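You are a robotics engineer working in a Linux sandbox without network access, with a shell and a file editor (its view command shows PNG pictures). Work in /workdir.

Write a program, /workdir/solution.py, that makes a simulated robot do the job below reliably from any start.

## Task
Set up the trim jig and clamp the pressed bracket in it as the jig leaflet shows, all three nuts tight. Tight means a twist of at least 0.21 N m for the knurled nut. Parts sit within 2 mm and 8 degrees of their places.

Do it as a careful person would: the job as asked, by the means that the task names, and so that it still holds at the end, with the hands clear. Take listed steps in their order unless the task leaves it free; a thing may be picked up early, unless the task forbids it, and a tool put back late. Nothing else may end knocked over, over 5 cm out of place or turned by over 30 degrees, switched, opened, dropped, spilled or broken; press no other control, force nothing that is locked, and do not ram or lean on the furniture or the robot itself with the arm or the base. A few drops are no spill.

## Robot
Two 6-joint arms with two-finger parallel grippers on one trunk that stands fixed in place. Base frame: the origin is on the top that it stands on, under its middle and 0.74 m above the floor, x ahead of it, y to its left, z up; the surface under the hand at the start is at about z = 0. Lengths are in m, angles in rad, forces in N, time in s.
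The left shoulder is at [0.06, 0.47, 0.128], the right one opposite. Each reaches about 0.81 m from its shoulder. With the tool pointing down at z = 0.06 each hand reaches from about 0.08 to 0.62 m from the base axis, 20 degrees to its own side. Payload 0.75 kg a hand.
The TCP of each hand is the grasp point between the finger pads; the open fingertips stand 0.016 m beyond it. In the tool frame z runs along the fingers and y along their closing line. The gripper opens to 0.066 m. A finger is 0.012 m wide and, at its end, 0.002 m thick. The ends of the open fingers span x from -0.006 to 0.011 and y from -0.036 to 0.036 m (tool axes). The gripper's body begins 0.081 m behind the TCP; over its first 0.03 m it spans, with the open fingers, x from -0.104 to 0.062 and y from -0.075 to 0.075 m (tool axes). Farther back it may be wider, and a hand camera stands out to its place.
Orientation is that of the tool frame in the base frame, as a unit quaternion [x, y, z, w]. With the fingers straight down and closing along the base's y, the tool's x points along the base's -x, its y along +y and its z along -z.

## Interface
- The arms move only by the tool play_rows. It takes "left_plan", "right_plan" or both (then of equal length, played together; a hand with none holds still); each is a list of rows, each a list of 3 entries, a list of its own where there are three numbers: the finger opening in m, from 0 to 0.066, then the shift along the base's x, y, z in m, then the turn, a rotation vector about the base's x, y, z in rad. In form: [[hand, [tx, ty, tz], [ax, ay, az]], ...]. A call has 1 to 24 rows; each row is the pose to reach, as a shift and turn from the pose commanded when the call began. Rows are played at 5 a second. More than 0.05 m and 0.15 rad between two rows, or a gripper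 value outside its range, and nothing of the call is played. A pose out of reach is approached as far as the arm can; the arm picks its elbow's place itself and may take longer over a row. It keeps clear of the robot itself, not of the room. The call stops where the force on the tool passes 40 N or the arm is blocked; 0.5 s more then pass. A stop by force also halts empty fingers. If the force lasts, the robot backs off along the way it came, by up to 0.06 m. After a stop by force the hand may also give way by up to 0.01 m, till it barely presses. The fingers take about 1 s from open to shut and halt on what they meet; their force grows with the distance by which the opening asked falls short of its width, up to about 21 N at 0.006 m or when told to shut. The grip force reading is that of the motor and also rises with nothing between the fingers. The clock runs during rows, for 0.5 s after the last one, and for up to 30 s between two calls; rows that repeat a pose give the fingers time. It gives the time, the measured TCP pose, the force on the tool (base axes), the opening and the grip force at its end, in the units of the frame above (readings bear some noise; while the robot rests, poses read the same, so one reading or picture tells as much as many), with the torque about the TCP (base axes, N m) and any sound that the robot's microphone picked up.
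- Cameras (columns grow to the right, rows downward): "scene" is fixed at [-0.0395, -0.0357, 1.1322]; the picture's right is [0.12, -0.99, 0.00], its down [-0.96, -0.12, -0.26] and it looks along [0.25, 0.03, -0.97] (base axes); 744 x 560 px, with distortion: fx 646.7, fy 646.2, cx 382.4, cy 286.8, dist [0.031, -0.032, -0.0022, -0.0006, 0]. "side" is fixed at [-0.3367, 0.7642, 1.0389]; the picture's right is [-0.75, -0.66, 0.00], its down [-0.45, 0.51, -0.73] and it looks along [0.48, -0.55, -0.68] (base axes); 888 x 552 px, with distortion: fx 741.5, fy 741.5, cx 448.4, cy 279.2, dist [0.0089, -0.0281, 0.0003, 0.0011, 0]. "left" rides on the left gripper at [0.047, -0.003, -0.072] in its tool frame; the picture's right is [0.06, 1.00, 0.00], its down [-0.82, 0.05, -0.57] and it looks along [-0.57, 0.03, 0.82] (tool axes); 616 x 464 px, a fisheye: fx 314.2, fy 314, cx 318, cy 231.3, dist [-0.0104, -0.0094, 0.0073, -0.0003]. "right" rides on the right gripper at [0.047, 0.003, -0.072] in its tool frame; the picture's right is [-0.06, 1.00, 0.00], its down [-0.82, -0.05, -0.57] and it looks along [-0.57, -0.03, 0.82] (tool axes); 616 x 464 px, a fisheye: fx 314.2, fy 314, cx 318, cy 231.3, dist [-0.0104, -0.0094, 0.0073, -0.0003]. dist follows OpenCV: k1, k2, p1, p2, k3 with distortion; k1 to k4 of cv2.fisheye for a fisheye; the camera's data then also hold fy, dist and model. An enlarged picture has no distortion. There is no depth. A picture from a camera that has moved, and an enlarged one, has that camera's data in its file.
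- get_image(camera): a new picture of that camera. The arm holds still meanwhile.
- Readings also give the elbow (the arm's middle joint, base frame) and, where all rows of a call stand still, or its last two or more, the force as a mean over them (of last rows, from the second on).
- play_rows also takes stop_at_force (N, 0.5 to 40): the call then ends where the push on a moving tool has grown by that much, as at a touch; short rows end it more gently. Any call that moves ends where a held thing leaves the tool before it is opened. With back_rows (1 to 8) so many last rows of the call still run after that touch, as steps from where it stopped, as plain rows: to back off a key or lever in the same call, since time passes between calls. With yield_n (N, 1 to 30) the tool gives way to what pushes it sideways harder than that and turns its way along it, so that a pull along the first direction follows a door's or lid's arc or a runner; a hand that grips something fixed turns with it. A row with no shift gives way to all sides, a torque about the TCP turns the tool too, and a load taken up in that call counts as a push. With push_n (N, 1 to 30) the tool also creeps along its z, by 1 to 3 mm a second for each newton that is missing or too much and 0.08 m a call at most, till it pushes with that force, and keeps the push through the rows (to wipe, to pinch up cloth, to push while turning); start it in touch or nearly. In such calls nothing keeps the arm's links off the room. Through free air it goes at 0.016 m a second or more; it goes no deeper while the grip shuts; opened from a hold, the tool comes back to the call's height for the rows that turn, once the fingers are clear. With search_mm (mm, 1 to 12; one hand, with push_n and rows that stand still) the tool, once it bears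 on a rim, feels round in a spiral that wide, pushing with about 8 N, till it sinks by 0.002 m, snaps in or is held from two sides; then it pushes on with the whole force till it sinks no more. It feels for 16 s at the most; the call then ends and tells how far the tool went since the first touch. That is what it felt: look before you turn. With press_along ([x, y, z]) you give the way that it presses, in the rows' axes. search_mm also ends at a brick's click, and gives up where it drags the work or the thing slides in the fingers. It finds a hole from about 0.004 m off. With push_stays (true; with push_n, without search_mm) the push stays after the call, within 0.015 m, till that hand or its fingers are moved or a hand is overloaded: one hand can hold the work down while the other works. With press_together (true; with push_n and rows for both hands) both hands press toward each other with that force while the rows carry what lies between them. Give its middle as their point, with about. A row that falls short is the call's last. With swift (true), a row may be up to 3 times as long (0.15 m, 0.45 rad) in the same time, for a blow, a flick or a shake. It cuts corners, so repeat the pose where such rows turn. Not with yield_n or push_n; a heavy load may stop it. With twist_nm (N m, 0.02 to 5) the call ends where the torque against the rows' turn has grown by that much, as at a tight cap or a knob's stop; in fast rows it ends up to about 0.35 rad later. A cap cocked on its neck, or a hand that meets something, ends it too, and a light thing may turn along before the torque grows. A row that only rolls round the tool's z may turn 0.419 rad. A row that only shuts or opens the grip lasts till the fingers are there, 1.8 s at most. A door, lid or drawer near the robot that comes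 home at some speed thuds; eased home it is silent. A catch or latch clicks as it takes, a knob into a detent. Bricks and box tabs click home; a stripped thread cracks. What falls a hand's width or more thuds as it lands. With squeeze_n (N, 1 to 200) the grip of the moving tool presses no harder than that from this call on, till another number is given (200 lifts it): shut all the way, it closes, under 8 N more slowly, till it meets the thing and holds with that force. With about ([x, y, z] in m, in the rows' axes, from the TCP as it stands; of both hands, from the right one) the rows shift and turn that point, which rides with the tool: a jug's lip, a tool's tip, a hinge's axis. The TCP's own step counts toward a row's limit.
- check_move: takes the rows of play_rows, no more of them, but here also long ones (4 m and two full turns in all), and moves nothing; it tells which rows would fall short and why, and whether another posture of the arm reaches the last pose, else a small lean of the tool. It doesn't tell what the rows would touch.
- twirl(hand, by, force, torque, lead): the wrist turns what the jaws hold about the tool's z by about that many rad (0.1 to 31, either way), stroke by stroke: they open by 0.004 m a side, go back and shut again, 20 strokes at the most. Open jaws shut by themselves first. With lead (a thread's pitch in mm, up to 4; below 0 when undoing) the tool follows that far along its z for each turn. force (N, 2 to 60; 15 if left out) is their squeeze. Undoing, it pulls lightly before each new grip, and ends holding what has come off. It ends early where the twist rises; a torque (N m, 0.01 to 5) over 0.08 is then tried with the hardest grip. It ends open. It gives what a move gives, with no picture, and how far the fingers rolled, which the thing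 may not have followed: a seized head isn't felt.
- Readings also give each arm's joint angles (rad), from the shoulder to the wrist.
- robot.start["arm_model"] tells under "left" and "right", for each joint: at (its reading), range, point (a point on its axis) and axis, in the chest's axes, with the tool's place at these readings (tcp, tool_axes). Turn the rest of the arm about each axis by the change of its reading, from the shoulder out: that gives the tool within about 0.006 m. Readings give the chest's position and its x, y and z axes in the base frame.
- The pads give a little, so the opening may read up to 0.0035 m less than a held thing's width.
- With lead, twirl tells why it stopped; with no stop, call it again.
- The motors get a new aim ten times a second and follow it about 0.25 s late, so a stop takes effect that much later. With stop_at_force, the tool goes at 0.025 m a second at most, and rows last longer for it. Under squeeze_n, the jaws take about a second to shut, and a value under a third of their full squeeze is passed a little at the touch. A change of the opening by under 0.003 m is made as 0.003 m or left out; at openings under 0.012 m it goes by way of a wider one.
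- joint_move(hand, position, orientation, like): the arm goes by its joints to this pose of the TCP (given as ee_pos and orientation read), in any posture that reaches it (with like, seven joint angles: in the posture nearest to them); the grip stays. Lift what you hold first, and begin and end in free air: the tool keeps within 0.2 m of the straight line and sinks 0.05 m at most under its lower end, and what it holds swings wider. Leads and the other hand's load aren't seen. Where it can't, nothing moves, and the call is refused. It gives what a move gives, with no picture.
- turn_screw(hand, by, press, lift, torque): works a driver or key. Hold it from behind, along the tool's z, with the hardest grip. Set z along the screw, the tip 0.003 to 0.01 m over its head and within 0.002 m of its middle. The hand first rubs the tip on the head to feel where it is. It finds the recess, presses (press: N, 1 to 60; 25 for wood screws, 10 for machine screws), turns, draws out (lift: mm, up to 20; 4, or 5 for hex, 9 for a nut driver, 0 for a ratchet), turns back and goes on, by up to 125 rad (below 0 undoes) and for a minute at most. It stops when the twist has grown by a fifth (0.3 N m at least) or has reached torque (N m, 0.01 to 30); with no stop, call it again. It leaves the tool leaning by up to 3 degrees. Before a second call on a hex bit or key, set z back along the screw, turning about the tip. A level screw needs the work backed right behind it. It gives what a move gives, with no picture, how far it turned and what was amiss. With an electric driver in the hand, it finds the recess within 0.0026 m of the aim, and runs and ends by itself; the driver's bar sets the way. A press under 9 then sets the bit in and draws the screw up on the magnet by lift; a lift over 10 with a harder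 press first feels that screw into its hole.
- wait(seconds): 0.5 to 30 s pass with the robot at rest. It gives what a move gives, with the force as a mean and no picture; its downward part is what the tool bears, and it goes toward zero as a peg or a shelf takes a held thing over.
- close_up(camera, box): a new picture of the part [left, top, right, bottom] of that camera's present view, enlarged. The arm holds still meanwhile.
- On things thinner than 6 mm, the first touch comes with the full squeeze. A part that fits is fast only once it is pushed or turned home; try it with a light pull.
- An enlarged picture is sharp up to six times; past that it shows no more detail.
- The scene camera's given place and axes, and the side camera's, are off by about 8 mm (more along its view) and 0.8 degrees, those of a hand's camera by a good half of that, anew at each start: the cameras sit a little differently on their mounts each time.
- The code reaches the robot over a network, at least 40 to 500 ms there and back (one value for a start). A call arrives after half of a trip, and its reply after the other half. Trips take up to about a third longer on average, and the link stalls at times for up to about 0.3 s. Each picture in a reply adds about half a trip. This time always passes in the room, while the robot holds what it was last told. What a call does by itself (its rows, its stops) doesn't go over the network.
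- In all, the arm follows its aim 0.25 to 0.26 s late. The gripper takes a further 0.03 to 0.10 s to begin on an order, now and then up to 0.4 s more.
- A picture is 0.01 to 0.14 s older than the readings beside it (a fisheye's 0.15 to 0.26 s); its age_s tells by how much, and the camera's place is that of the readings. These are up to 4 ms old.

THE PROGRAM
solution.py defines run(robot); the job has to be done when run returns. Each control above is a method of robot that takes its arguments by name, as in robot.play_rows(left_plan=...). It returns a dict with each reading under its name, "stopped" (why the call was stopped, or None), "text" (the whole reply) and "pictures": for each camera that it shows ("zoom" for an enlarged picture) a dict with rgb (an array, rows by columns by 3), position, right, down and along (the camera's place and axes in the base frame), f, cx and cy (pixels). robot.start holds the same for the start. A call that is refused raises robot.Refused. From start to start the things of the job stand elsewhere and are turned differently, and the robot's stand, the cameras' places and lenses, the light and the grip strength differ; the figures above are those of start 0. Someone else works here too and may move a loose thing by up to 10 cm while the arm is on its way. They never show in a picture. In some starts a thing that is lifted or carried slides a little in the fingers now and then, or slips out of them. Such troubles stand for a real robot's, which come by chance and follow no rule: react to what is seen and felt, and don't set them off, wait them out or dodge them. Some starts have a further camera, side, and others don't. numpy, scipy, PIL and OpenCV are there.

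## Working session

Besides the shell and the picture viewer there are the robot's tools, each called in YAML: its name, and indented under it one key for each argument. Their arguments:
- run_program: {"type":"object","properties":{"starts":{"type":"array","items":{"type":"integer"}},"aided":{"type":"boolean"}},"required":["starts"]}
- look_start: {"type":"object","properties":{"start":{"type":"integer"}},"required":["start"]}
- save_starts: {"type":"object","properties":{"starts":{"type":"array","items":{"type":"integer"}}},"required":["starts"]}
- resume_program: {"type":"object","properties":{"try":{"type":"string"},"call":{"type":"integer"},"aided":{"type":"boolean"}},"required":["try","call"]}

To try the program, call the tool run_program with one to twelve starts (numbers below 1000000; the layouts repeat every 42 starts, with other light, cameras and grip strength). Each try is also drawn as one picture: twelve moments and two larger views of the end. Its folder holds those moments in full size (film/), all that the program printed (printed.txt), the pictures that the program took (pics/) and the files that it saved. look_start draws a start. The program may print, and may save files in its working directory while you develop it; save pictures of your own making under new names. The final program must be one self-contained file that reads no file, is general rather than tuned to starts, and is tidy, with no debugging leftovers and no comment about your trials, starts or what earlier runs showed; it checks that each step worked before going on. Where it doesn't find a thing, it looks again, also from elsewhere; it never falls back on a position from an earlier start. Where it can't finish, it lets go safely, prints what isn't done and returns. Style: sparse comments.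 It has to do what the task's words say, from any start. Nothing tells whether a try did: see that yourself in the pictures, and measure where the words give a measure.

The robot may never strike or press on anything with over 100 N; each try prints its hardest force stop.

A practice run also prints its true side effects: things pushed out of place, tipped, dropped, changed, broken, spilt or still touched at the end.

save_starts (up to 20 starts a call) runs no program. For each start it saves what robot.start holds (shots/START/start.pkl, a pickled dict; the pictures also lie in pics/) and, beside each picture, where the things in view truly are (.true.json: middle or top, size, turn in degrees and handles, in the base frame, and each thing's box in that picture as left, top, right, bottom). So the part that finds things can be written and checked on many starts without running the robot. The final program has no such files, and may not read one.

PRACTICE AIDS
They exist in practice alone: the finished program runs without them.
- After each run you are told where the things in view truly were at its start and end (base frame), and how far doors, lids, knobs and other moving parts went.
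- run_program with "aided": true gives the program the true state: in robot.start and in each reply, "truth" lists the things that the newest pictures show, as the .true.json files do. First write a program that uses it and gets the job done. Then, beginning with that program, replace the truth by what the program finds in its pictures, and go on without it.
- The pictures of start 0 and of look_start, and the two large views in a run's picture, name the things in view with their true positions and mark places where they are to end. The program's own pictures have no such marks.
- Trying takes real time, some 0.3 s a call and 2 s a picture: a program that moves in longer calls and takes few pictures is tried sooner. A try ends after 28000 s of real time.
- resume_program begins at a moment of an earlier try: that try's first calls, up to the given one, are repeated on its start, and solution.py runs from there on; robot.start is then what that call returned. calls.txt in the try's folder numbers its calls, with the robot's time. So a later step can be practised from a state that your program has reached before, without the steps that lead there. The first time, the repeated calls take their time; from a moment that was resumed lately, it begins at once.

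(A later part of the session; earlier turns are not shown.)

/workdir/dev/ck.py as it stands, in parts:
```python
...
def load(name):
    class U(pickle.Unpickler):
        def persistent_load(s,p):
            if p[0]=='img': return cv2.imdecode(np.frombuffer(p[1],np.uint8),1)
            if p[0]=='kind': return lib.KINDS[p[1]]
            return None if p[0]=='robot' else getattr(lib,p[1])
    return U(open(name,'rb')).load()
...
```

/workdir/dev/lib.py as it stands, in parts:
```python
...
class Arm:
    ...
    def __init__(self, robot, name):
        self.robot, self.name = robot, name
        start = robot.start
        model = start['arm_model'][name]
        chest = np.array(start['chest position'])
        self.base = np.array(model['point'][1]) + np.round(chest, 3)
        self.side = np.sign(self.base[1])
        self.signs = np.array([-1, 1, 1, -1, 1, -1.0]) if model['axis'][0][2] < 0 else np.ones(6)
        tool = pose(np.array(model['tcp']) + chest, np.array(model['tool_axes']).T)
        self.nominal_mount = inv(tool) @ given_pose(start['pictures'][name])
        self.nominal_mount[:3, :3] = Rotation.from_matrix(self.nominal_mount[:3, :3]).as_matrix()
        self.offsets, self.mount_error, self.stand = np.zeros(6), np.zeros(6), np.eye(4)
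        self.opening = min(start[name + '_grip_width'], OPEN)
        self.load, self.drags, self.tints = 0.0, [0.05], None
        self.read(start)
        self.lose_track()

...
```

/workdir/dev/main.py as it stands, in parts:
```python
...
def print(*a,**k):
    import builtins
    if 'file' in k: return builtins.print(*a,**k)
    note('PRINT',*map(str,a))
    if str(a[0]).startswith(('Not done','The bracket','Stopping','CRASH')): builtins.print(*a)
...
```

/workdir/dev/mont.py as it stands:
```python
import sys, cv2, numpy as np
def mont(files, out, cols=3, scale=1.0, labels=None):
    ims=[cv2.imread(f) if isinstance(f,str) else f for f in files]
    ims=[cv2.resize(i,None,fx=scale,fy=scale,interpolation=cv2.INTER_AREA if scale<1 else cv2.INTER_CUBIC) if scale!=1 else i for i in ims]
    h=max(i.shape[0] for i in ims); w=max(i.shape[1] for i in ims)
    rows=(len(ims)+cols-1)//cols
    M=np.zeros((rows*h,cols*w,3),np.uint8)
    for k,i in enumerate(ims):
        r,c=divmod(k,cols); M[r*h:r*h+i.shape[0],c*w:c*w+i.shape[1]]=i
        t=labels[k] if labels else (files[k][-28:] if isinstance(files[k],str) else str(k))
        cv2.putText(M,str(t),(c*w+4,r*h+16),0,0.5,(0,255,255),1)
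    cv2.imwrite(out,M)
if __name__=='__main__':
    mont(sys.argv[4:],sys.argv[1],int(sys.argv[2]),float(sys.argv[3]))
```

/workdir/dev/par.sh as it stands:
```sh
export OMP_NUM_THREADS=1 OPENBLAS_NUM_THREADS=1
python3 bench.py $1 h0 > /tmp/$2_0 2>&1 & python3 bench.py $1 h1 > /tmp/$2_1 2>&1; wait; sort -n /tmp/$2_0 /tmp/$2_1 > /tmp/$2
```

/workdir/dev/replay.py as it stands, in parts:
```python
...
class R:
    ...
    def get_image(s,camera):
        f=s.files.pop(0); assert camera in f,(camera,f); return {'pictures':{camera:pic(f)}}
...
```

```bash
cd /workdir; cat src/70_handle.py src/60_cell.py
```

```text
# ---------------------------------------------------------------- picking, placing and screwing

SEEN, GLIMPSED = 0.42, 0.33
PITCH = 1.25 * MM
ROLL = 2.85
TIGHT, SURELY_TIGHT, TIGHT_AIM = 0.21, 0.29, 0.36
NUT_WIDTH, NUT_GAPE = 27.5 * MM, 40.5 * MM
RUNNING_GRIP, TIGHTENING_GRIP = np.array([(0, 0, 18), (1.5, 0, 14.8)]) * MM


def above(T):
    return shifted(T, LIFT * way_in(T))


def nut_stance(arm, p, roll, grip=RUNNING_GRIP):
    """Joint angles that put the given point of the tool on the foot of a nut at p, and their margin."""
    q, margin = arm.ik(pose(p + grip[2] * Z, spin(2, np.arctan2(*(p - arm.base)[1::-1])) @ DOWN))
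    return arm.ik(arm.fk(np.r_[q[:5], roll]) @ pose(-grip[0] * X))[0], margin


class Handler(Cell):
    """Takes parts, sets them down and turns the nuts."""

    def relocate(self, arm, part, lean=None, least=SEEN):
        """Measures the part's pose anew from where the hand is."""
        kind, upright = part.kind, abs(part.T[2, 2])
        lean = lean or (0.004 if min(upright, 1 - upright) < 1e-3 else 0.08)
        view = self.zoom(arm, apply(part.T, kind.skin))
        T, found_edges = fit(kind.shape, part.T, [view], [2 * MM, 2 * MM, 1.2 * MM, lean, lean, 0.05], self.world.things(part))
        note('relocate', view, kind.shape, T, found_edges, (apply(T, kind.centre) - apply(part.T, kind.centre)) / MM, np.degrees(angle(T[:3, 2], part.T[:3, 2])))
        if found_edges < least or self.world.without(part).knows(Part(kind, T)):
            raise Lost(part, part.middle)
        part.T = right_way_round(T, [view]) if kind is BRACKETS else T
        if part.T is not T:
            raise Trouble('the bracket lies the other way round')

    def grasp(self, arm, part, target, width, within=1.4 * MM):
        """Comes down on a part from above and shuts the fingers on it."""
        opening = arm.opening
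        near, there = (shifted(target, height * way_in(target)) for height in (12 * MM, 1.5 * MM))
        stopped = arm.follow(arm.line(near)) or arm.follow(arm.line(there), rest=2)
        note('landed', arm.miss(target, (0, 0, 0)) / MM, str(stopped))
        for limit in (14 * MM, 6 * MM, 3 * MM):
            if not stopped and np.linalg.norm(arm.miss(target, (0, 0, 0))[:3]) < limit:
                arm.settle(target, across=within, along=1.4 * MM, lean=0.03, tries=2)
        if np.linalg.norm(arm.miss(target, (0, 0, 0))[:3]) > 4 * MM:
            raise Trouble('the hand does not get to the part')
        arm.grip(0.0)
        note('gripped', arm.miss(target, (0, 0, 0)) / MM, arm.width / MM)
        if not arm.holds(width):
            arm.grip(opening)
            raise Lost(part, part.middle)

    def pick(self, part, stance):
        """Lifts a part, and returns the hold that the hand has got."""
        arm, hold = stance.arm, stance.hold
        part.T = part.T @ stance.symmetry
        self.travel(arm, arm.ik(above(stance.tool))[0], stance.opening)
        self.relocate(arm, part, least=GLIMPSED)
        target = part.T @ hold.G
        self.grasp(arm, part, target, hold.width)
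        off = inv(target) @ arm.tool
        arm.load = part.kind.mass
        arm.follow(arm.line(above(target)))
        return hold.at(hold.G @ twist(np.r_[off[:3, 3] * (1, 0, 1), turn_of(off[:3, :3]) * Y]))

    def measure_hold(self, view, kind, hold):
        """The hold as the picture shows it; the part may have slid or swung between the pads."""
        pad = pose((3.5 * MM, 0, 7 * MM))
        slips = sorted(product((0, -1, 1), repeat=3), key=lambda slip: np.abs(slip).sum())
        best = (0.0, None)
        for x, z, swing in slips:
            guess = view.tool @ pad @ twist(np.array([7 * MM * x, 0, 5 * MM * z, 0, 0.3 * swing, 0])) @ inv(hold.G @ pad)
            T, found_edges = fit(kind.shape, guess, [view], [2 * MM, 0.4 * MM, 1.5 * MM, 0.015, 0.1, 0.015], axes=view.tool[:3, :3])
            best = max(best, (found_edges, T), key=lambda b: b[0])
            if best[0] > 0.55:
                break
        G = inv(best[1]) @ view.tool
        note('held', view, kind.shape, best[1], best[0], (apply(inv(G), kind.centre) - apply(inv(hold.G), kind.centre)) / MM, np.degrees(turn_of((inv(G) @ hold.G)[:3, :3])))
        return hold.at(G) if best[0] > 0.3 else hold

    def put(self, part, hold, stance):
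        """Tries to bring a held part to its place. Returns whether it is there, and the hold as it now is."""
        arm, place, kind = stance.arm, stance.place, part.kind
        self.travel(arm, arm.ik(shifted(stance.tool, LIFT * Z))[0], held=part, load=apply(inv(hold.G), kind.skin))
        around = place.T[:3, 3] + circle(0, 0, 12, 40, 8)[:, :3]
        view = self.zoom(arm, np.vstack([apply(arm.tool @ inv(hold.G), kind.skin), around]))
        hold = self.measure_hold(view, kind, hold)
        target = place.T @ stance.symmetry @ hold.G
        if np.abs(target - stance.tool)[:3].max(0) @ (0, 0, 1, 20) > 0.25:
            return False, hold
        if place.fixture:
            known = self.world.fixtures[place.fixture]
            others = [thing for thing in self.world.things(part) if thing[0] is not place.fixture]
            seen, found_edges = fit(place.fixture, known, [view], [1.2 * MM, 1.2 * MM, 0.7 * MM, 0.002, 0.002, 0.002],
                                    others + [(kind.shape, view.tool @ inv(hold.G))])
            note('fixture', view, place.fixture, seen, found_edges, ((seen @ inv(known) @ place.T)[:3, 3] - place.T[:3, 3]) / MM)
            if found_edges > SEEN:
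                target = seen @ inv(known) @ target
        tip = inv(hold.G)[:3, 3]
        if place.depth:
            offset = self.enter(arm, shifted(target, place.depth * Z), tip, kind)
            if offset is None:
                return False, hold
            target = shifted(target, offset)
        else:
            arm.follow(arm.line(shifted(target, 3 * MM * Z)))
        fall = kind.fall if place.depth else 0
        arm.follow(arm.line(target), push=None if fall else -2.5 * Z)
        note('pushed', arm.miss(target, tip) / MM)
        return not place.depth or arm.miss(target, tip)[2] > -2.5 * MM - fall, hold

    def enter(self, arm, entry, tip, kind):
        """Finds a hole with the held part's tip, or a stud or pins with its holes. Returns where, if it does."""
        slant = arm.jacobian(arm.ik(entry)[0], apply(entry, tip))[:3, 1]
        poised = shifted(entry, 4.2 * MM * slant / slant[2] - 1.2 * MM * Z)
        stopped = arm.follow(arm.line(shifted(poised, MM * Z)), rest=2)
        offsets = level_grid((-4 * MM,) * 2, (4.1 * MM,) * 2, 0.0, 0.5 * MM).reshape(-1, 3)
        chance = np.exp(-((offsets / (2.7 * MM)) ** 2).sum(1) - (offsets @ entry[:3, 1] / (2.7 * MM)) ** 2)
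        for _ in range(5):
            if stopped or arm.width < 3 * MM:
                break
            offset = offsets[chance.argmax()]
            arm.settle(shifted(poised, offset), tip, across=1.2 * MM, along=2 * MM,
                       lean=min(0.03, 1.6 * MM / kind.shape.radius), tries=5)
            note('settled', arm.miss(shifted(poised, offset), tip) / MM, *offset[:2] / MM)
            if np.linalg.norm(arm.miss(shifted(poised, offset), tip)[:3]) > 5 * MM:
                break
            stopped = arm.dip(1.5 * MM - arm.miss(entry, tip)[2], tip, 5.0)
            note('entered', arm.miss(entry, tip) / MM)
            if not stopped and 1.5 * MM < arm.miss(entry, tip)[2] < 2.8 * MM:
                stopped = arm.dip(1.5 * MM, tip, 5.0)
                note('entered again', arm.miss(entry, tip) / MM)
            miss = arm.miss(entry, tip)[:3]
            if miss[2] > 2.8 * MM:
                return offset / 2
            chance *= 1 - 0.9 * np.exp(-(np.linalg.norm((offsets + miss)[:, :2], axis=1) / (2.1 * MM)) ** 4)
        return None

    def let_go(self, part, stance):
        """Opens the hand, withdraws it and looks where the part has come to rest."""
        arm, place, kind = stance.arm, stance.place, part.kind
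        arm.load = 0.0
        arm.grip(stance.opening)
        part.T = shifted(place.T @ stance.symmetry, -(kind.fall if place.depth else 0) * Z)
        if arm.follow(arm.line(above(arm.tool)), rest=4):
            raise Lost(part, part.middle)
        self.relocate(arm, part, lean=0.04)
        self.world.note_seat(part)
        if part.seat is None:
            part.T = levelled(kind, part.T, self.world.without(part))

    def shove(self, part, arm, start, end):
        """Pushes a part along with the shut fingers."""
        before = part.middle
        self.travel(arm, arm.ik(shifted(start, LIFT * Z))[0], 0.03)
        self.relocate(arm, part, least=GLIMPSED)
        start, end = (shifted(T, part.middle - before) for T in (start, end))
        arm.grip(0.0)
        if not arm.follow(arm.line(shifted(start, 12 * MM * Z)), rest=2):
            arm.settle(shifted(start, 12 * MM * Z), across=1.4 * MM, along=2 * MM, lean=0.05, tries=2)
            arm.follow(arm.line(start) + arm.line(end, 0.005, start))
        note('shoved', arm.miss(end, (0, 0, 0)) / MM, (end - start)[:3, 3] / MM, np.degrees(angle(end[:3, 2], -Z)))

    def take_nut(self, nut, roll, grip):
        """Shuts the better placed hand on a nut that is on its stud, and returns that arm."""
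        over = nut.T[:3, 3] + LIFT * Z
        arm = max(self.arms, key=lambda arm: min(nut_stance(arm, over, 0)[1], 0.3) + 0.05 * (arm is self.busy))
        self.travel(arm, nut_stance(arm, over, roll, grip)[0], NUT_GAPE)
        self.relocate(arm, nut, lean=0.04)
        self.grasp(arm, nut, arm.fk(nut_stance(arm, nut.T[:3, 3], roll, grip)[0]), NUT_WIDTH, 1.4 * MM - grip[0] / 2.5)
        return arm

    def leave_nut(self, arm, nut):
        """Lets go of a nut, and returns how far it is still above its seat."""
        arm.grip(NUT_GAPE)
        arm.follow(arm.line(above(arm.tool)), rest=4)
        if arm.lost:
            arm.sync(arm.q)
        self.relocate(arm, nut, lean=0.04)
        self.world.note_seat(nut)
        return nut.T[2, 3] - NUTS.seats[0][2, 3]

    def screw(self, nut):
        """Runs a nut down its stud, stroke by stroke, till it resists."""
        arm, bottom = self.take_nut(nut, -ROLL, RUNNING_GRIP), NUTS.seats[0][2, 3]
        p = nut.T[:3, 3].copy()
        if p[2] > bottom + 0.6 * NUTS.short:
            arm.dip(0.0, (0, 0, 0), 4.0)
        for _ in range(9):
            start = arm.q[5]
            stopped = arm.roll(ROLL, twist_nm=0.12)
            note('stroke', arm.q[5], arm.torque[2], arm.miss(arm.fk(nut_stance(arm, p, arm.q[5])[0]), (0, 0, 0)) / MM, str(stopped)[:20])
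            p[2] = max(p[2] - (arm.q[5] - start) * PITCH / (2 * np.pi), bottom)
            if stopped:
                break
            arm.drags.append(arm.torque[2])
            arm.grip(NUT_GAPE)
            arm.roll(-ROLL)
            arm.settle(arm.fk(nut_stance(arm, p, -ROLL)[0]), across=1.2 * MM, along=2 * MM, lean=0.035, tries=4)
            arm.grip(0.0)
            if not arm.holds(NUT_WIDTH):
                break
        nut.T = pose(p)
        nut.snug = self.leave_nut(arm, nut) < 1.5 * MM
        note('snug', nut.snug, nut.T[2, 3] / MM)

    def tighten(self, nut):
        """Turns a nut that is down on in small steps, and notes the twist that it took before the fingers slid."""
        arm = self.take_nut(nut, -0.5 + 0.9 * np.sin(2.4 * len(nut.twists)), TIGHTENING_GRIP)
        start, twists = arm.q[5], [0.0]
        for step in np.arange(0.06, 1.6, 0.08):
            arm.roll(start + step)
            twists.append(arm.torque[2] - np.median(arm.drags))
            taken = sorted(twists)[-2]
            sliding = taken > 0.15 and max(twists[-2:]) < taken - 0.08
            if taken > TIGHT_AIM or sliding or (step > 0.6 and taken < 0.06):
                break
        note('tighten', np.array(twists), arm.reply[arm.name + '_finger_force'])
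        nut.snug = self.leave_nut(arm, nut) < 2 * MM and taken > 0.06
        nut.twists = nut.twists + [taken] if nut.snug else []
# ---------------------------------------------------------------- the robot at its table

# Offset from the plate's middle (x, y toward the arm's side, z), then the tool's yaw, pitch and roll.
CALIBRATION_POSES = [(0, 0.10, 0.22, 0, 0, 0), (0, 0.10, 0.16, -1.2, 0, 0), (0, 0.06, 0.14, 1.2, 0, 0),
                     (0, 0.06, 0.14, 2.6, 0, 0), (-0.04, 0, 0.135, 0, -0.5, 0), (0, 0.10, 0.135, 0, 0, 0.5),
                     (-0.03, 0.12, 0.135, -0.5, 0, -0.5), (0, 0.14, 0.18, 0.5, 0.2, 0), (0, 0.04, 0.18, -0.6, -0.3, 0.3)]
# Bearing from the shoulder toward the table's middle, distance, the tool's yaw and its backward lean.
SURVEY_POSES = [(44, 0.42, 90, 15), (62, 0.42, 90, 15), (80, 0.42, 90, 15), (60, 0.25, 0, 25), (25, 0.39, 0, 22),
                (5, 0.39, 0, 22), (15, 0.24, 0, 25), (8, 0.30, -90, 15), (33, 0.30, -90, 15), (58, 0.30, -90, 15),
                (83, 0.30, -90, 15), (-15, 0.39, 0, 22), (-22, 0.25, 0, 25)]


class Cell:
    """Moves the arms about and takes pictures with them."""

    def __init__(self, robot):
        self.robot = robot
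        self.arms = [Arm(robot, 'left'), Arm(robot, 'right')]
        self.world = World(self.arms)
        self.busy = None

    @staticmethod
    def home(arm):
        return arm.ik(pose(arm.base * (1, 1, 0) + (0.22, 0, 0.25), DOWN))[0]

    def travel(self, arm, q, opening=None, held=None, load=None):
        if self.busy not in (None, arm):
            other, self.busy = self.busy, None
            self.travel(other, self.home(other))
        self.busy = arm
        path = route(self.world, arm, arm.q, q, max(arm.opening, opening or 0), held, load=load)
        if path is None:
            raise Trouble('no free way for the %s arm' % arm.name)
        stopped = arm.follow(path, opening, rest=4)
        if stopped:
            raise Trouble('the %s arm was stopped: %s' % (arm.name, stopped))

    def look_from(self, arm, q):
        """A list with the picture from there, or an empty one if the arm does not get there."""
        try:
            self.travel(arm, q, OPEN)
        except Trouble as trouble:
            print('Leaving out a picture: %s.' % trouble)
            self.regain(self.busy)
            return []
        view = View(self.robot.get_image(camera=arm.name)['pictures'][arm.name], arm)
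        arm.reading = view.reading
        return [view]

    def zoom(self, arm, points, margin=15):
        """An enlarged picture of these points."""
        lens = View(self.robot.start['pictures'][arm.name])
        uv = lens.project(np.reshape(points, (-1, 3)), arm.tool @ arm.mount)
        half = int(np.clip(np.ptp(uv, axis=0).max() / 2 + margin, 50, lens.size[1] / 2 - 1))
        u, v = np.clip((uv.min(0) + uv.max(0)) / 2, half, lens.size - half).astype(int).tolist()
        reply = self.robot.close_up(camera=arm.name, box=[u - half, v - half, u + half, v + half])
        view = View(reply['pictures']['zoom'], arm)
        arm.reading = view.reading
        return view

    def look_around(self, p, distance=0.2):
        """Pictures of a place from several sides."""
        views = []
        for arm in sorted(self.arms, key=lambda arm: np.linalg.norm(arm.base - p)):
            bearing = np.arctan2(*(p - arm.base)[1::-1])
            for side in (-2.3, -0.8, 0.8, 2.3):
                options = [view_poses(arm, p, distance + extra, steepness, bearing + side * np.array([1, 0.8, 0.6]))
                           for extra in (0, 0.05) for steepness in (1.05, 1.3, 0.8, 1.5)]
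                q, margin = arm.ik(np.concatenate(options))
                for option in q[margin > 0]:
                    if self.world.room(arm, option, OPEN)[0] > 0.015 and route(self.world, arm, arm.q, option, OPEN):
                        views += self.look_from(arm, option)
                        break
            if len(views) >= 3:
                break
        return views

    def regain(self, arm):
        """After a mishap: lifts the hand into free air and sets its commanded pose anew."""
        q = raised(arm, arm.q, 0.05 if arm.tool[2, 3] < 0.12 else 0)
        if q is not None:
            arm.follow([q])
            with suppress(self.robot.Refused):
                arm.sync(q)

    def calibrate(self):
        for arm in self.arms:
            arm.sync(self.home(arm))
        plate = find_plate(View(self.robot.get_image(camera='scene')['pictures']['scene']))
        calibration, views = Calibration(self.arms, plate), []
        self.world.fixtures = {PLATE: plate, LEAFLET_RANGE: plate @ at(180, 0)}
        for arm in self.arms:
            used = 0
            for dx, dy, z, yaw, pitch, roll in CALIBRATION_POSES:
                p = calibration.plate[:3, 3] + (dx, dy * arm.side, z)
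                A = spin(2, np.arctan2(*(p - arm.base)[1::-1]))
                R = A @ spin(0, roll) @ spin(1, pitch) @ spin(2, yaw * arm.side) @ DOWN
                q, margin = arm.ik(pose(p - np.arange(0, 0.2, 0.01)[:, None] * A[:, 0], R))
                for view in self.look_from(arm, q[(margin > 0).argmax()]):
                    views.append(view)
                    used += calibration.add(view, 0.2 if used < 2 else 0.1)
                if used == 7:
                    break
            if used < 4:
                raise Trouble('the %s camera does not find the plate' % arm.name)
            views += self.survey(arm)
        self.world.fixtures[PLATE] = calibration.plate
        for view in views:
            view.update()
        for arm in self.arms:
            learn_tints(arm, [view for view in views if view.arm is arm], self.world.plate)
        return views

    def survey(self, arm, height=0.22):
        views = []
        for bearing, distance, yaw, lean in SURVEY_POSES:
            A = spin(2, np.radians(-arm.side * bearing))
            R = A @ spin(2, np.radians(-arm.side * yaw)) @ spin(1, np.radians(lean)) @ DOWN
            p = arm.base * (1, 1, 0) + A[:, 0] * distance + height * Z
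            q, margin = arm.ik(pose(p, R))
            if margin > 0 and p[1] < self.world.table[1, 1] and self.world.room(arm, q, OPEN)[0] > 0.015:
                views += self.look_from(arm, q)
        return views
```

```bash
cd /workdir; cat src/80_job.py; (cd dev; nohup sh par.sh all all > /dev/null 2>&1 &)
```

```text
# ---------------------------------------------------------------- the job

SURE, LIKELY, POSSIBLE, DOUBTFUL = 1.18, 1.08, 0.97, 0.85


class Job(Handler):
    def __init__(self, robot):
        super().__init__(robot)
        self.shunned, self.doubts, self.letdowns = [], [], []

    def take_in(self, found, close=False, least=SURE):
        """Adds finds to the world. Doubtful ones are first looked at from nearby."""
        world = self.world
        for merit, kind, T in found:
            part = Part(kind, T)
            merit -= 0.04 * sum(other.kind is kind and np.linalg.norm(other.middle - part.middle) < 0.01 for other in self.letdowns)
            if world.knows(part) or merit < DOUBTFUL or not world.missing(kind):
                continue
            note('find', kind.name, merit, part.middle / MM, np.degrees(angle(T[:3, 2], Z)))
            if merit > least:
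                world.note_seat(part)
                world.parts.append(part)
            elif close:
                self.doubts.append((merit, kind, T))
            else:
                self.search_near(kind, part.middle, 0.03 + kind.shape.radius, close=True)

    def search_near(self, kind, p, reach, close=False):
        views = self.look_around(p, 0.2 if kind is not BRACKETS else 0.25)
        self.take_in(find_parts([kind], views, self.world, p[:2] - reach, p[:2] + reach, True), close, LIKELY if close else SURE)

    def search(self, kind, p=None):
        """Looks for the missing parts of a kind: near p, then all over the table, then over the jig."""
        world = self.world
        if p is not None:
            self.search_near(kind, np.r_[p[:2], 0.02], 0.13 + kind.shape.radius)
        for height in (0.2, 0.15):
            if world.missing(kind):
                views = [view for arm in self.arms for view in self.survey(arm, height)]
                self.take_in(find_parts([kind], views + self.look_around(world.plate[:3, 3], 0.25), world))
        doubts = sorted(self.doubts, key=lambda doubt: -doubt[0])
        self.take_in([doubt for doubt in doubts if doubt[1] is kind], close=True, least=POSSIBLE)
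        self.doubts = [doubt for doubt in doubts if doubt[1] is not kind]

    def plan_for(self, part, goals, held=None):
        """A direct transfer if there is a good one, else the best way over other places."""
        direct = plan(self.world, self.arms, part, goals, (), held, self.shunned)
        if direct[0] < 2.3:
            return direct
        return plan(self.world, self.arms, part, goals, stopovers(self.world, part), held, self.shunned)

    def transfer(self, part, goals, first, stance):
        """Picks a part and sets it down as planned, or as is then best if it has shifted in the hand."""
        arm = first.arm
        note('--', part.kind.name, desc(first), desc(stance))
        self.shunned.append((arm, first.tool))
        hold = self.pick(part, first)
        self.shunned.pop()
        for attempt in range(9):
            there = False
            try:
                if arm.width > 3 * MM:
                    there, hold = self.put(part, hold, stance)
            except Trouble as trouble:
                print('Setting the %s down: %s.' % (part.kind.name, trouble))
                self.shunned.append((arm, stance.tool))
            if arm.width < 3 * MM:
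                raise Lost(part, arm.tool[:3, 3])
            if there:
                return self.let_go(part, stance)
            self.regain(arm)
            if attempt >= 1:
                self.shunned.append((arm, stance.tool))
            aside = [place for place in stopovers(self.world, part) if not place.fixture] + [Place(part.T, 2.0)]
            transfers = attempt < 5 and self.plan_for(part, goals, (arm, hold))[1]
            transfers = transfers or plan(self.world, self.arms, part, aside, (), (arm, hold), self.shunned)[1]
            stance = transfers[0][1] if transfers else stance
            note('replanned', desc(stance))
        raise Trouble('the %s cannot be set down' % part.kind.name)

    def move_aside(self, part):
        """Takes a part that is in the way to a free place. Returns whether there was a way to."""
        goals = [place for place in stopovers(self.world, part)
                 if place.fixture is not PLATE and np.linalg.norm(place.T[:3, 3] - part.middle) > 0.06]
        transfers = plan(self.world, self.arms, part, goals, (), None, self.shunned)[1]
        if transfers:
            self.transfer(part, goals, *transfers[0])
        return bool(transfers)

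    def advance(self, kind):
        """One move toward having all parts of this kind in their seats."""
        world = self.world
        parts, goals = world.loose(kind), seats_for(world, kind)
        if kind is BRACKETS:
            for part in world.loose():
                over = (np.abs(apply(inv(world.plate), part.middle)[:2]) < PLATE.box[1, :2]).all()
                if over and part.kind is not kind and self.move_aside(part):
                    return
        plans = [(*plan(world, self.arms, part, goals, (), None, self.shunned), part) for part in parts]
        if min(cost for cost, _, _ in plans) > 2.3:
            plans = [(*self.plan_for(part, goals), part) for part in parts]
        _, transfers, part = min(plans, key=lambda p: p[0])
        if transfers:
            return self.transfer(part, goals, *transfers[0])
        for part in parts:
            if self.make_way(part, goals):
                return
        parts.sort(key=lambda part: -part.middle[2])
        for part in parts:
            shove = plan_shove(world, self.arms, part)
            if shove:
                self.shove(part, *shove)
                raise Lost(part, part.middle)
        raise Lost(parts[0], parts[0].middle)

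    def make_way(self, part, goals):
        """Moves aside a loose neighbour that keeps a part from its goals. Returns whether there was one."""
        world = self.world
        spots = np.array([part.middle] + [goal.T[:3, 3] for goal in goals])
        distances = {other: np.linalg.norm(spots - other.middle, axis=1).min() for other in world.loose() if other is not part}
        near = sorted((other for other in distances if distances[other] < 0.12 + part.kind.shape.radius), key=distances.get)

        def works_without(others):
            cleared = world.without(*others)
            return others and plan(cleared, self.arms, part, goals, stopovers(cleared, part))[1]

        if not works_without(near):
            return False
        for other in near[::-1]:
            fewer = [neighbour for neighbour in near if neighbour is not other]
            near = fewer if works_without(fewer) else near
        return any(map(self.move_aside, near))

    def step(self, kind):
        """Does the next thing for this kind of part. Returns False where there is none."""
        world = self.world
        nuts = [part for part in world.parts if part.kind is NUTS and part.seat is not None and kind is NUTS]
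        slack = [nut for nut in nuts if not nut.snug]
        doubtful = [nut for nut in nuts if max(nut.twists, default=0) < SURELY_TIGHT and len(nut.twists) < 5]
        if slack:
            self.screw(slack[0])
        elif world.loose(kind):
            self.advance(kind)
        elif world.missing(kind):
            self.search(kind)
            return bool(world.loose(kind))
        elif doubtful:
            self.tighten(doubtful[0])
        else:
            return False
        return True

    def install(self, kind):
        """Seats all parts of a kind, recovering from mishaps on the way."""
        mishaps = 0
        for _ in range(60):
            try:
                if mishaps == 15 or not self.step(kind):
                    break
            except (Trouble, self.robot.Refused) as trouble:
                mishaps += 1
                print('Recovering: %s.' % trouble)
                note('TROUBLE', str(trouble), self.busy.reply['stopped'] or '')
                self.recover(trouble)
        if self.world.free_seats(kind):
            raise Trouble('not every %s could be put in its place' % kind.name)

    def free_hand(self):
        """Lets go of whatever the working hand has, from low down, and lifts the hand clear."""
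        arm = self.busy
        if arm.opening == 0 and arm.width > 3 * MM and arm.load:
            with suppress(Trouble):
                arm.follow(arm.line(shifted(arm.tool, (0.01 - arm.tool[2, 3]) * Z)), stop_at_force=8)
        arm.load = 0.0
        if arm.opening == 0:
            arm.grip(min(arm.width + 0.014, OPEN))
        self.regain(arm)

    def recover(self, trouble):
        self.free_hand()
        if isinstance(trouble, Lost):
            self.world.parts.remove(trouble.part)
            self.letdowns.append(trouble.part)
            with suppress(Trouble):
                self.search(trouble.part.kind, trouble.p)

    def take_stock(self):
        world = self.world
        views = self.calibrate()
        find_fixtures(views, world)
        self.take_in(find_parts([BRACKETS], views, world, high=world.plate[:2, 3] + (1, -0.15)))
        self.take_in(find_parts(PEGS + [NUTS], views, world))

    def do(self):
        self.take_stock()
        for kind in ORDER:
            if self.world.missing(kind):
                self.search(kind)
        for kind in ORDER:
            self.install(kind)

    def leave(self):
        if self.busy:
            if self.busy.opening == 0 or self.busy.lost:
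                self.free_hand()
            self.travel(self.busy, self.home(self.busy))

    def undone(self):
        tasks = ['%d x %s to be seated' % (n, kind.name) for kind in ORDER if (n := len(self.world.free_seats(kind)))]
        slack = len(NUTS.seats) - sum(max(part.twists, default=0) > TIGHT for part in self.world.parts)
        return tasks + ['%d x nut to be tightened' % slack] * bool(slack)


def run(robot):
    job = Job(robot)
    try:
        job.do()
    except (Trouble, robot.Refused) as trouble:
        print('Stopping: %s.' % trouble)
    with suppress(Trouble, robot.Refused):
        job.leave()
    undone = job.undone()
    print('Not done: %s.' % ', '.join(undone) if undone else 'The bracket is clamped and all three nuts are tight.')
```

```bash
cd /workdir; ls runs | tail -15; ls runs/045_start214; grep -n -i "stop\|force" runs/045_start214/calls.txt | head -20; cat runs/045_start214/printed.txt; tail -5 runs/045_start214/calls.txt
```

```text
044_start171
044_start173
044_start176
045_start210
045_start211
045_start212
045_start213
045_start214
045_start215
045_start216
045_start217
045_start218
045_start219
045_start220
045_start221
calls.txt
film
film.png
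pics
printed.txt
solution.py
Recovering: the right arm was stopped: stopped in row 4 (right hand): the force on the tool passed its limit at 50 N (the readings are from after the stop); the commanded pose is now the measured one.
The bracket is clamped and all three nuts are tight.
663 1374.1 s play_rows
664 1375.1 s play_rows
665 1377.1 s play_rows
666 1377.2 s close_up
667 1381.5 s play_rows
```

```bash
cd /workdir; grep -n "joint_move" runs/045_start214/calls.txt; sed -n 590,667p runs/045_start214/calls.txt | tr '\n' ';'
```

```text
1:1 1.8 s joint_move
2:2 3.5 s joint_move
475:475 1055.4 s joint_move
543:543 1174.8 s joint_move
608:608 1304.6 s joint_move
643:643 1347.3 s joint_move
647:647 1351.4 s joint_move
590 1269.2 s play_rows;591 1270.2 s play_rows;592 1273.8 s play_rows;593 1274.8 s play_rows;594 1276.0 s play_rows;595 1280.8 s play_rows;596 1281.8 s play_rows;597 1285.3 s play_rows;598 1286.3 s play_rows;599 1287.5 s play_rows;600 1291.1 s play_rows;601 1292.1 s play_rows;602 1295.7 s play_rows;603 1296.7 s play_rows;604 1297.7 s play_rows;605 1300.8 s play_rows;606 1301.8 s play_rows;607 1303.8 s play_rows;608 1304.6 s joint_move;609 1304.7 s close_up;610 1309.9 s play_rows;611 1313.5 s play_rows;612 1313.6 s close_up;613 1315.1 s play_rows;614 1316.5 s play_rows;615 1317.5 s play_rows;616 1318.5 s play_rows;617 1319.5 s play_rows;618 1320.5 s play_rows;619 1321.5 s play_rows;620 1322.5 s play_rows;621 1323.5 s play_rows;622 1324.5 s play_rows;623 1325.5 s play_rows;624 1326.7 s play_rows;625 1327.7 s play_rows;626 1328.7 s play_rows;627 1330.6 s play_rows;628 1330.7 s close_up;629 1333.2 s play_rows;630 1333.3 s close_up;631 1334.8 s play_rows;632 1336.2 s play_rows;633 1337.2 s play_rows;634 1338.2 s play_rows;635 1339.1 s play_rows;636 1340.1 s play_rows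;637 1341.1 s play_rows;638 1342.1 s play_rows;639 1343.1 s play_rows;640 1344.1 s play_rows;641 1345.1 s play_rows;642 1346.5 s play_rows;643 1347.3 s joint_move;644 1347.3 s close_up;645 1348.8 s play_rows;646 1350.2 s play_rows;647 1351.4 s joint_move;648 1355.8 s play_rows;649 1360.2 s play_rows;650 1360.3 s close_up;651 1361.8 s play_rows;652 1363.2 s play_rows;653 1364.2 s play_rows;654 1365.2 s play_rows;655 1366.2 s play_rows;656 1367.2 s play_rows;657 1368.2 s play_rows;658 1369.2 s play_rows;659 1370.2 s play_rows;660 1371.1 s play_rows;661 1372.1 s play_rows;662 1373.1 s play_rows;663 1374.1 s play_rows;664 1375.1 s play_rows;665 1377.1 s play_rows;666 1377.2 s close_up;667 1381.5 s play_rows;
```

View /workdir/runs/045_start214/film.png

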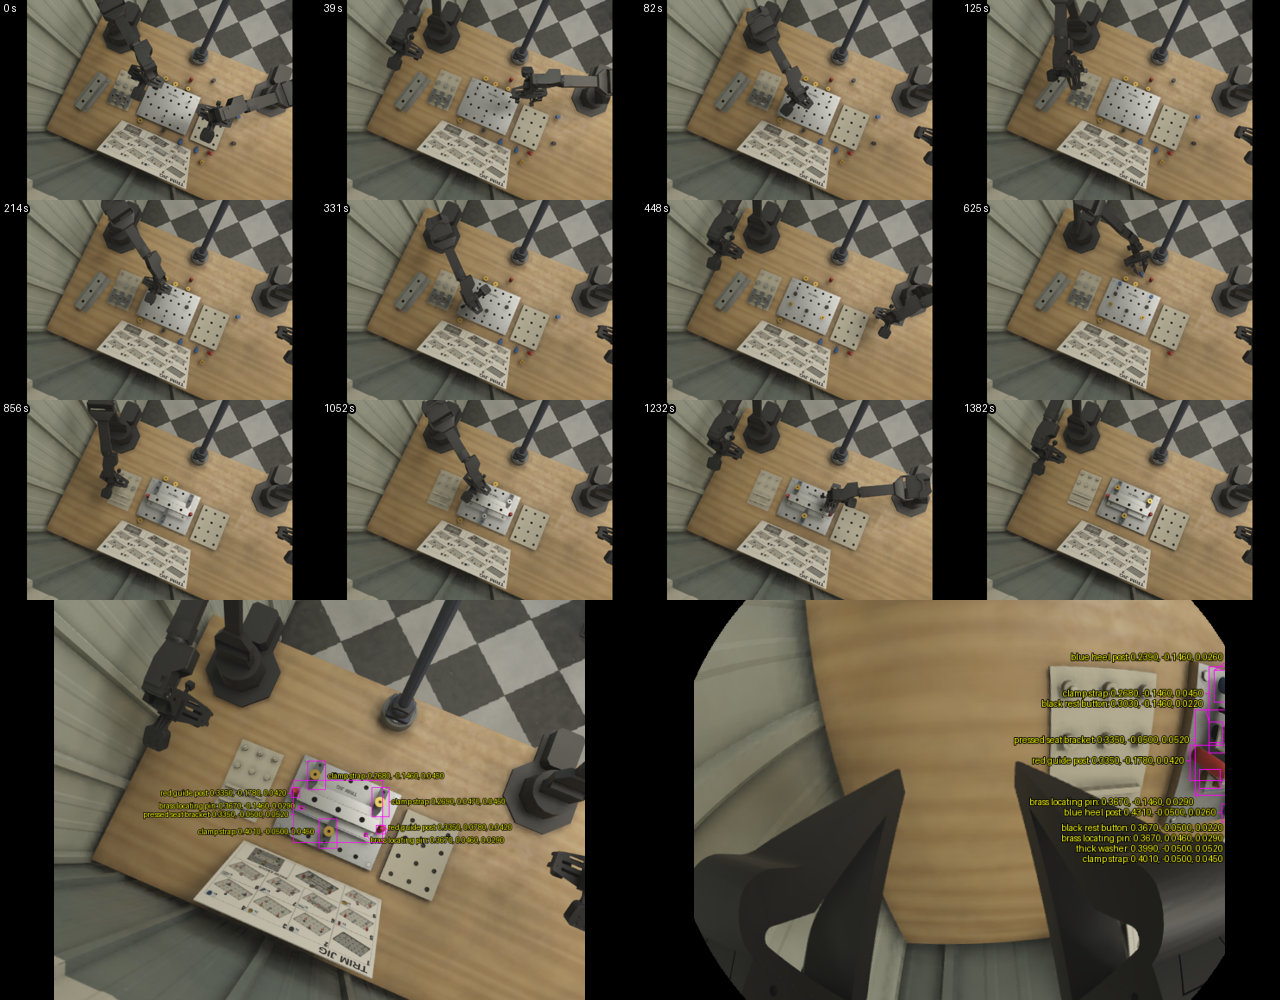

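```bash
cd /workdir; ls runs/045_start214/pics | tail -14; cat dev/ck.py | head -60
```

```text
662_zoom.json
662_zoom.png
665_zoom.json
665_zoom.png
681_zoom.json
681_zoom.png
683_zoom.json
683_zoom.png
697_zoom.json
697_zoom.png
703_zoom.json
703_zoom.png
720_zoom.json
720_zoom.png
from lib import *
import lib, pickle
np.set_printoptions(precision=2,suppress=True,linewidth=170)
def load(name):
    class U(pickle.Unpickler):
        def persistent_load(s,p):
            if p[0]=='img': return cv2.imdecode(np.frombuffer(p[1],np.uint8),1)
            if p[0]=='kind': return lib.KINDS[p[1]]
            return None if p[0]=='robot' else getattr(lib,p[1])
    return U(open(name,'rb')).load()
def bgr(v): return np.ascontiguousarray(v.rgb[:,:,::-1])
def planimg(v,z,low,high,cell,grid=0.05,gain=1):
    im,ok=plan_view(v,v.rgb,low,high,z,cell); im=np.ascontiguousarray(np.clip(im[::-1,::-1,::-1]*float(gain),0,255).astype(np.uint8)); H,W=im.shape[:2]
    for x in np.arange(np.ceil(low[0]/grid),high[0]/grid)*grid:
        r=int(round(H-1-(x-low[0])/cell)); im[r,::4]=(0,255,255); cv2.putText(im,'%.0f'%(x*1e3),(0,r-2),0,0.35,(0,255,255))
    for y in np.arange(np.ceil(low[1]/grid),high[1]/grid)*grid:
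        c=int(round(W-1-(y-low[1])/cell)); im[::4,c]=(0,255,255); cv2.putText(im,'%.0f'%(y*1e3),(c+2,10),0,0.35,(0,255,255))
    return im
import json,glob
def from_pic(f,arm,width=0.066):
    d=json.load(open(f[:-4]+'.json')); d['rgb']=np.ascontiguousarray(cv2.imread(f)[:,:,::-1])
    if arm: arm.width=width
    return View(d,arm)
def draw(v,items,others=(),k=1.0,crop=None,im=None):
    im=bgr(v) if im is None else im
    if k!=1: im=cv2.resize(im,None,fx=k,fy=k,interpolation=cv2.INTER_CUBIC)
    for shape,T in items:
        p=Probes(v,shape,T,0.001,others)
        if not p.count: continue
        for uv,n,s in zip(p.uv,p.normal,p.support(T)):
            c=((uv+0.5)*k-0.5)*16; t=n[::-1]*(1,-1)*24
            cv2.line(im,tuple((c-t).astype(int)),tuple((c+t).astype(int)),(0,255,0) if s>0.3 else (255,0,255),1,cv2.LINE_AA,4)
    if crop is not None:
        u=(v.project(crop[0])*k).astype(int); h=crop[1]; im=np.pad(im,((h,h),(h,h),(0,0))); u=np.clip(u,0,np.array(im.shape[1::-1])-2*h); im=im[u[1]:u[1]+2*h,u[0]:u[0]+2*h].copy()
    return im
from mont import mont
def frame_plan(v,T,z,low,high,cell,grid=10):
    xs,ys=(np.arange(a,b,cell) for a,b in zip(low,high))
    P=np.stack(np.broadcast_arrays(xs[None],ys[::-1,None],z),-1)*1e-3
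    im=np.ascontiguousarray(sample(v.rgb,v.project(apply(T,P)))[:,:,::-1]); H,W=im.shape[:2]
    for x in np.arange(np.ceil(low[0]/grid),high[0]/grid)*grid:
        c=min(int(round((x-low[0])/cell)),W-1); im[::4,c]=(0,255,255); cv2.putText(im,'%.0f'%x,(c+2,H-3),0,0.35,(0,255,255))
    for y in np.arange(np.ceil(low[1]/grid),high[1]/grid)*grid:
        r=max(H-1-int(round((y-low[1])/cell)),0); im[r,::4]=(0,255,255); cv2.putText(im,'%.0f'%y,(2,r-2),0,0.35,(0,255,255))
    return im
def zooms(run):
    """call number -> zoom picture file"""
    calls=[int(l.split()[0]) for l in open(run+'/calls.txt') if 'close_up' in l]
    fs=sorted(glob.glob(run+'/pics/*zoom.png'),key=lambda f:int(f.split('/')[-1].split('_')[0]))
    assert len(fs)==len(calls),(len(fs),len(calls))
    return dict(zip(calls,fs))
def save_state(name,o):
    class P(pickle.Pickler):
        def persistent_id(s,o):
            if type(o).__name__=="Kind" : return ("kind",o.name)
            if isinstance(o,Shape): return ("cls",[k for k,x in vars(lib).items() if x is o][0])
    with open(name,'wb') as f: P(f,4).dump(o)
def desc(s): 
    return '%s(%.0f,%.0f,%.0f t%.0f o%.0f)'%(s.arm.name[0],*s.tool[:3,3]/MM,np.degrees(angle(s.tool[:3,2],-Z)),s.opening/MM)
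```

```bash
cd /workdir; cat > dev/t19.py <<'E'
import cv2,json,numpy as np
r='../runs/045_start214/pics/'
ims=[]
for n in (662,665,681,683,697,703):
    im=cv2.imread(r+'%d_zoom.png'%n); d=json.load(open(r+'%d_zoom.json'%n)); print(n,im.shape,np.round(d['position'],4))
    im=cv2.resize(im,(400,400)); cv2.putText(im,str(n),(5,20),0,0.7,(0,255,255),2); ims.append(im)
cv2.imwrite('../v/z214.png',np.vstack([np.hstack(ims[:3]),np.hstack(ims[3:])]))
E
cd dev; python3 t19.py
```

```text
662 (616, 616, 3) [0.3049 0.0636 0.1886]
665 (616, 616, 3) [ 0.2643 -0.1929  0.1869]
681 (616, 616, 3) [ 0.2435 -0.1853  0.1913]
683 (616, 616, 3) [ 0.391  -0.1035  0.1862]
697 (616, 616, 3) [ 0.3779 -0.0958  0.1448]
703 (616, 616, 3) [0.2301 0.0635 0.1836]
```

View /workdir/v/z214.png

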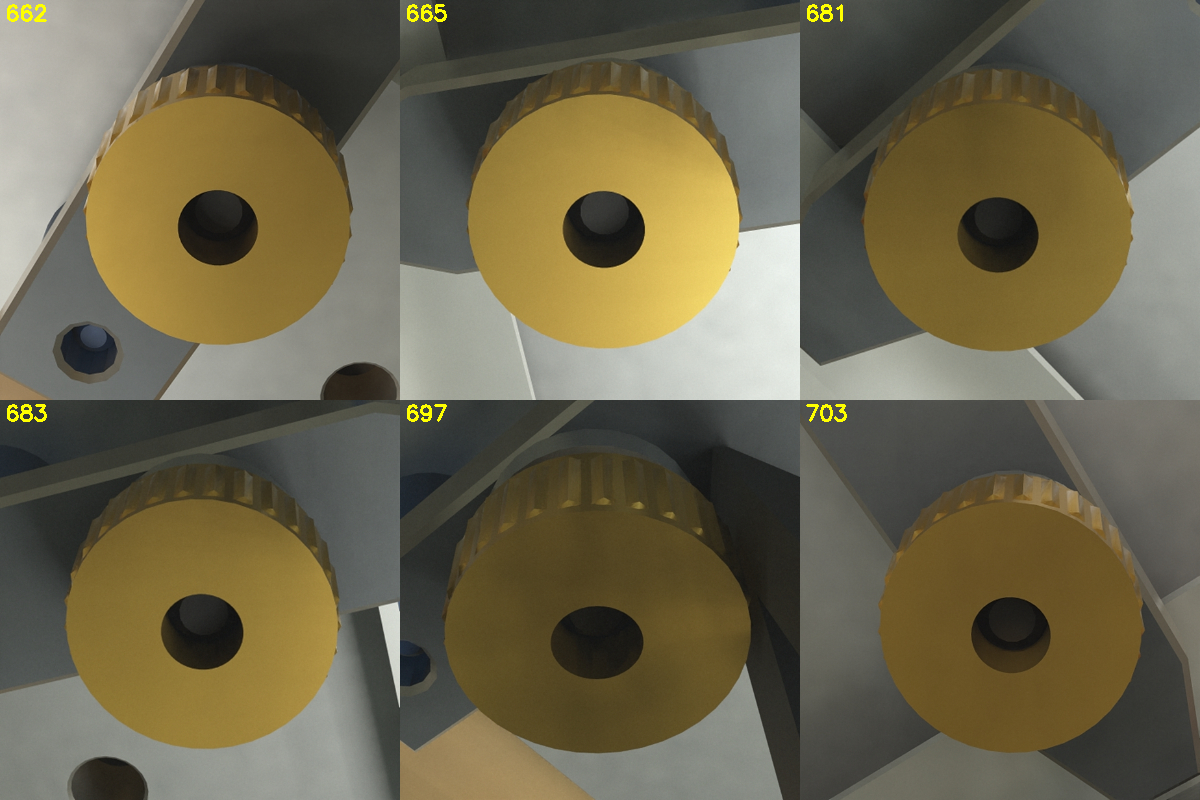

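```bash
cd /workdir; cp solution.py keep/solution_cur.py; cat > solution.py <<'E'
import numpy as np
def show(t, r):
    print(t, r.get('stopped'), np.round(r['right_ee_pos'], 4), 'F', np.round(r['right_ft_force'], 1), 'T', r['right_wrist_torque'], 'w', r['right_grip_width'], r['right_finger_force'], np.round(r['right_joint angles'], 3))
def run(robot):
    show('start', robot.start)
    robot.get_image(camera='right')
    show('open', robot.play_rows(right_plan=[[0.0405, [0, 0, 0], [0, 0, 0]]]))
    robot.get_image(camera='right')
    show('wait', robot.wait(seconds=1))
    for i in range(6):
        show('up', robot.play_rows(right_plan=[[0.0405, [0, 0, 0.008], [0, 0, 0]]]))
    robot.get_image(camera='right')
E
```

```text
(no output)
```

resume_program:
  try: "045_start214"
  call: 640

```text
start 214: the program ran to its end; ended at 1352 s after 11 calls; force stops 0; side effects: none; picture: runs/050_start214/film.png
truly, at the start (base frame, m): black rest button middle [0.099, 0.128, 0.016], turned 41.0 degrees; black rest button middle [0.474, -0.023, 0.016], turned -45.0 degrees; black rest button middle [0.386, 0.362, 0.016], turned -110.0 degrees; brass locating pin middle [0.204, 0.013, 0.023], turned 47.0 degrees; brass locating pin middle [0.547, 0.237, 0.023], turned 130.0 degrees; red guide post middle [0.152, 0.008, 0.036], turned 111.0 degrees; red guide post middle [0.487, 0.256, 0.036], turned 57.0 degrees; blue heel post middle [0.239, 0.331, 0.02], turned -147.0 degrees; blue heel post middle [0.493, 0.089, 0.011], turned -90.0 degrees; blue heel post middle [0.5, 0.187, 0.011], turned -87.0 degrees; pressed seat bracket middle [0.433, -0.483, 0.015], turned -12.0 degrees; clamp strap middle [0.404, -0.272, 0.02], turned -88.0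 degrees; thick washer middle [0.322, -0.274, 0.017], turned -89.0 degrees; clamp strap middle [0.405, -0.318, 0.02], turned -89.0 degrees; thick washer middle [0.323, -0.32, 0.017], turned -89.0 degrees; clamp strap middle [0.406, -0.364, 0.02], turned -89.0 degrees
truly, at the end (base frame, m): black rest button middle [0.303, -0.146, 0.022], turned -93.0 degrees; black rest button middle [0.367, -0.05, 0.022], turned -75.0 degrees; black rest button middle [0.303, 0.046, 0.022], turned -110.0 degrees; brass locating pin middle [0.367, -0.146, 0.029], turned -163.0 degrees; brass locating pin middle [0.367, 0.046, 0.029], turned 100.0 degrees; red guide post middle [0.335, 0.078, 0.042], turned 111.0 degrees; red guide post middle [0.335, -0.178, 0.042], turned -18.0 degrees; blue heel post middle [0.239, 0.046, 0.026], turned -147.0 degrees; blue heel post middle [0.431, -0.05, 0.026], turned -33.0 degrees; blue heel post middle [0.239, -0.146, 0.026], turned 179.0 degrees; pressed seat bracket middle [0.335, -0.05, 0.052], turned -90.0 degrees; clamp strap middle [0.268, -0.146, 0.045], turned -90.0 degrees; thick washer middle [0.399, -0.05, 0.052], turned 105.0 degrees; clamp strap middle [0.401, -0.05, 0.045], turned 90.0 degrees; thick washer middle [0.271, 0.046, 0.052], turned -166.0 degrees; clamp strap middle [0.269, 0.047, 0.045], turned -90.0 degrees
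start None [ 0.3978 -0.0512  0.0726] F [-0.6 -0.1  1.9] T [0.07, 0.0, 0.16] w 0.0255 32.9 [ 0.841  0.714  0.     1.009  0.138  1.422 -0.084]
open None [ 0.4029 -0.0555  0.0723] F [6.3 2.3 9.5] T [-0.09, 0.19, 0.12] w 0.04 0.1 [ 0.831  0.712  0.     1.012  0.134  1.419 -0.075]
wait None [ 0.4029 -0.0555  0.0723] F [6.5 1.6 8.7] T [-0.1, 0.17, 0.05] w 0.04 0.0 [ 0.831  0.71   0.     1.014  0.134  1.419 -0.073]
up None [ 0.4027 -0.0559  0.0724] F [ 2.9 -0.3 -4.7] T [0.1, -0.22, -0.13] w 0.04 0.1 [ 0.829  0.71   0.     1.014  0.134  1.421 -0.061]
up None [ 0.4023 -0.0568  0.0728] F [  1.9  -1.1 -15. ] T [0.04, -0.31, -0.21] w 0.0403 0.0 [ 0.831  0.717  0.     1.     0.134  1.44  -0.054]
up None [ 0.3962 -0.054   0.0796] F [-1.6 -2.  -2. ] T [0.08, -0.11, -0.03] w 0.0405 0.0 [ 0.84   0.721  0.     0.972  0.14   1.482 -0.054]
up None [ 0.3965 -0.0534  0.089 ] F [-0.9 -2.6 -1.6] T [0.09, -0.05, -0.01] w 0.0405 0.0 [ 0.84   0.721  0.     0.942  0.14   1.513 -0.054]
up None [ 0.3968 -0.0528  0.0978] F [-1.9 -2.1 -1.5] T [0.09, -0.09, -0.01] w 0.0405 0.1 [ 0.84   0.719  0.     0.915  0.14   1.541 -0.054]
up None [ 0.3968 -0.0526  0.1052] F [-1.2 -1.8 -1.8] T [0.09, -0.1, -0.01] w 0.0405 0.1 [ 0.84   0.719  0.     0.89   0.14   1.566 -0.049]
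```

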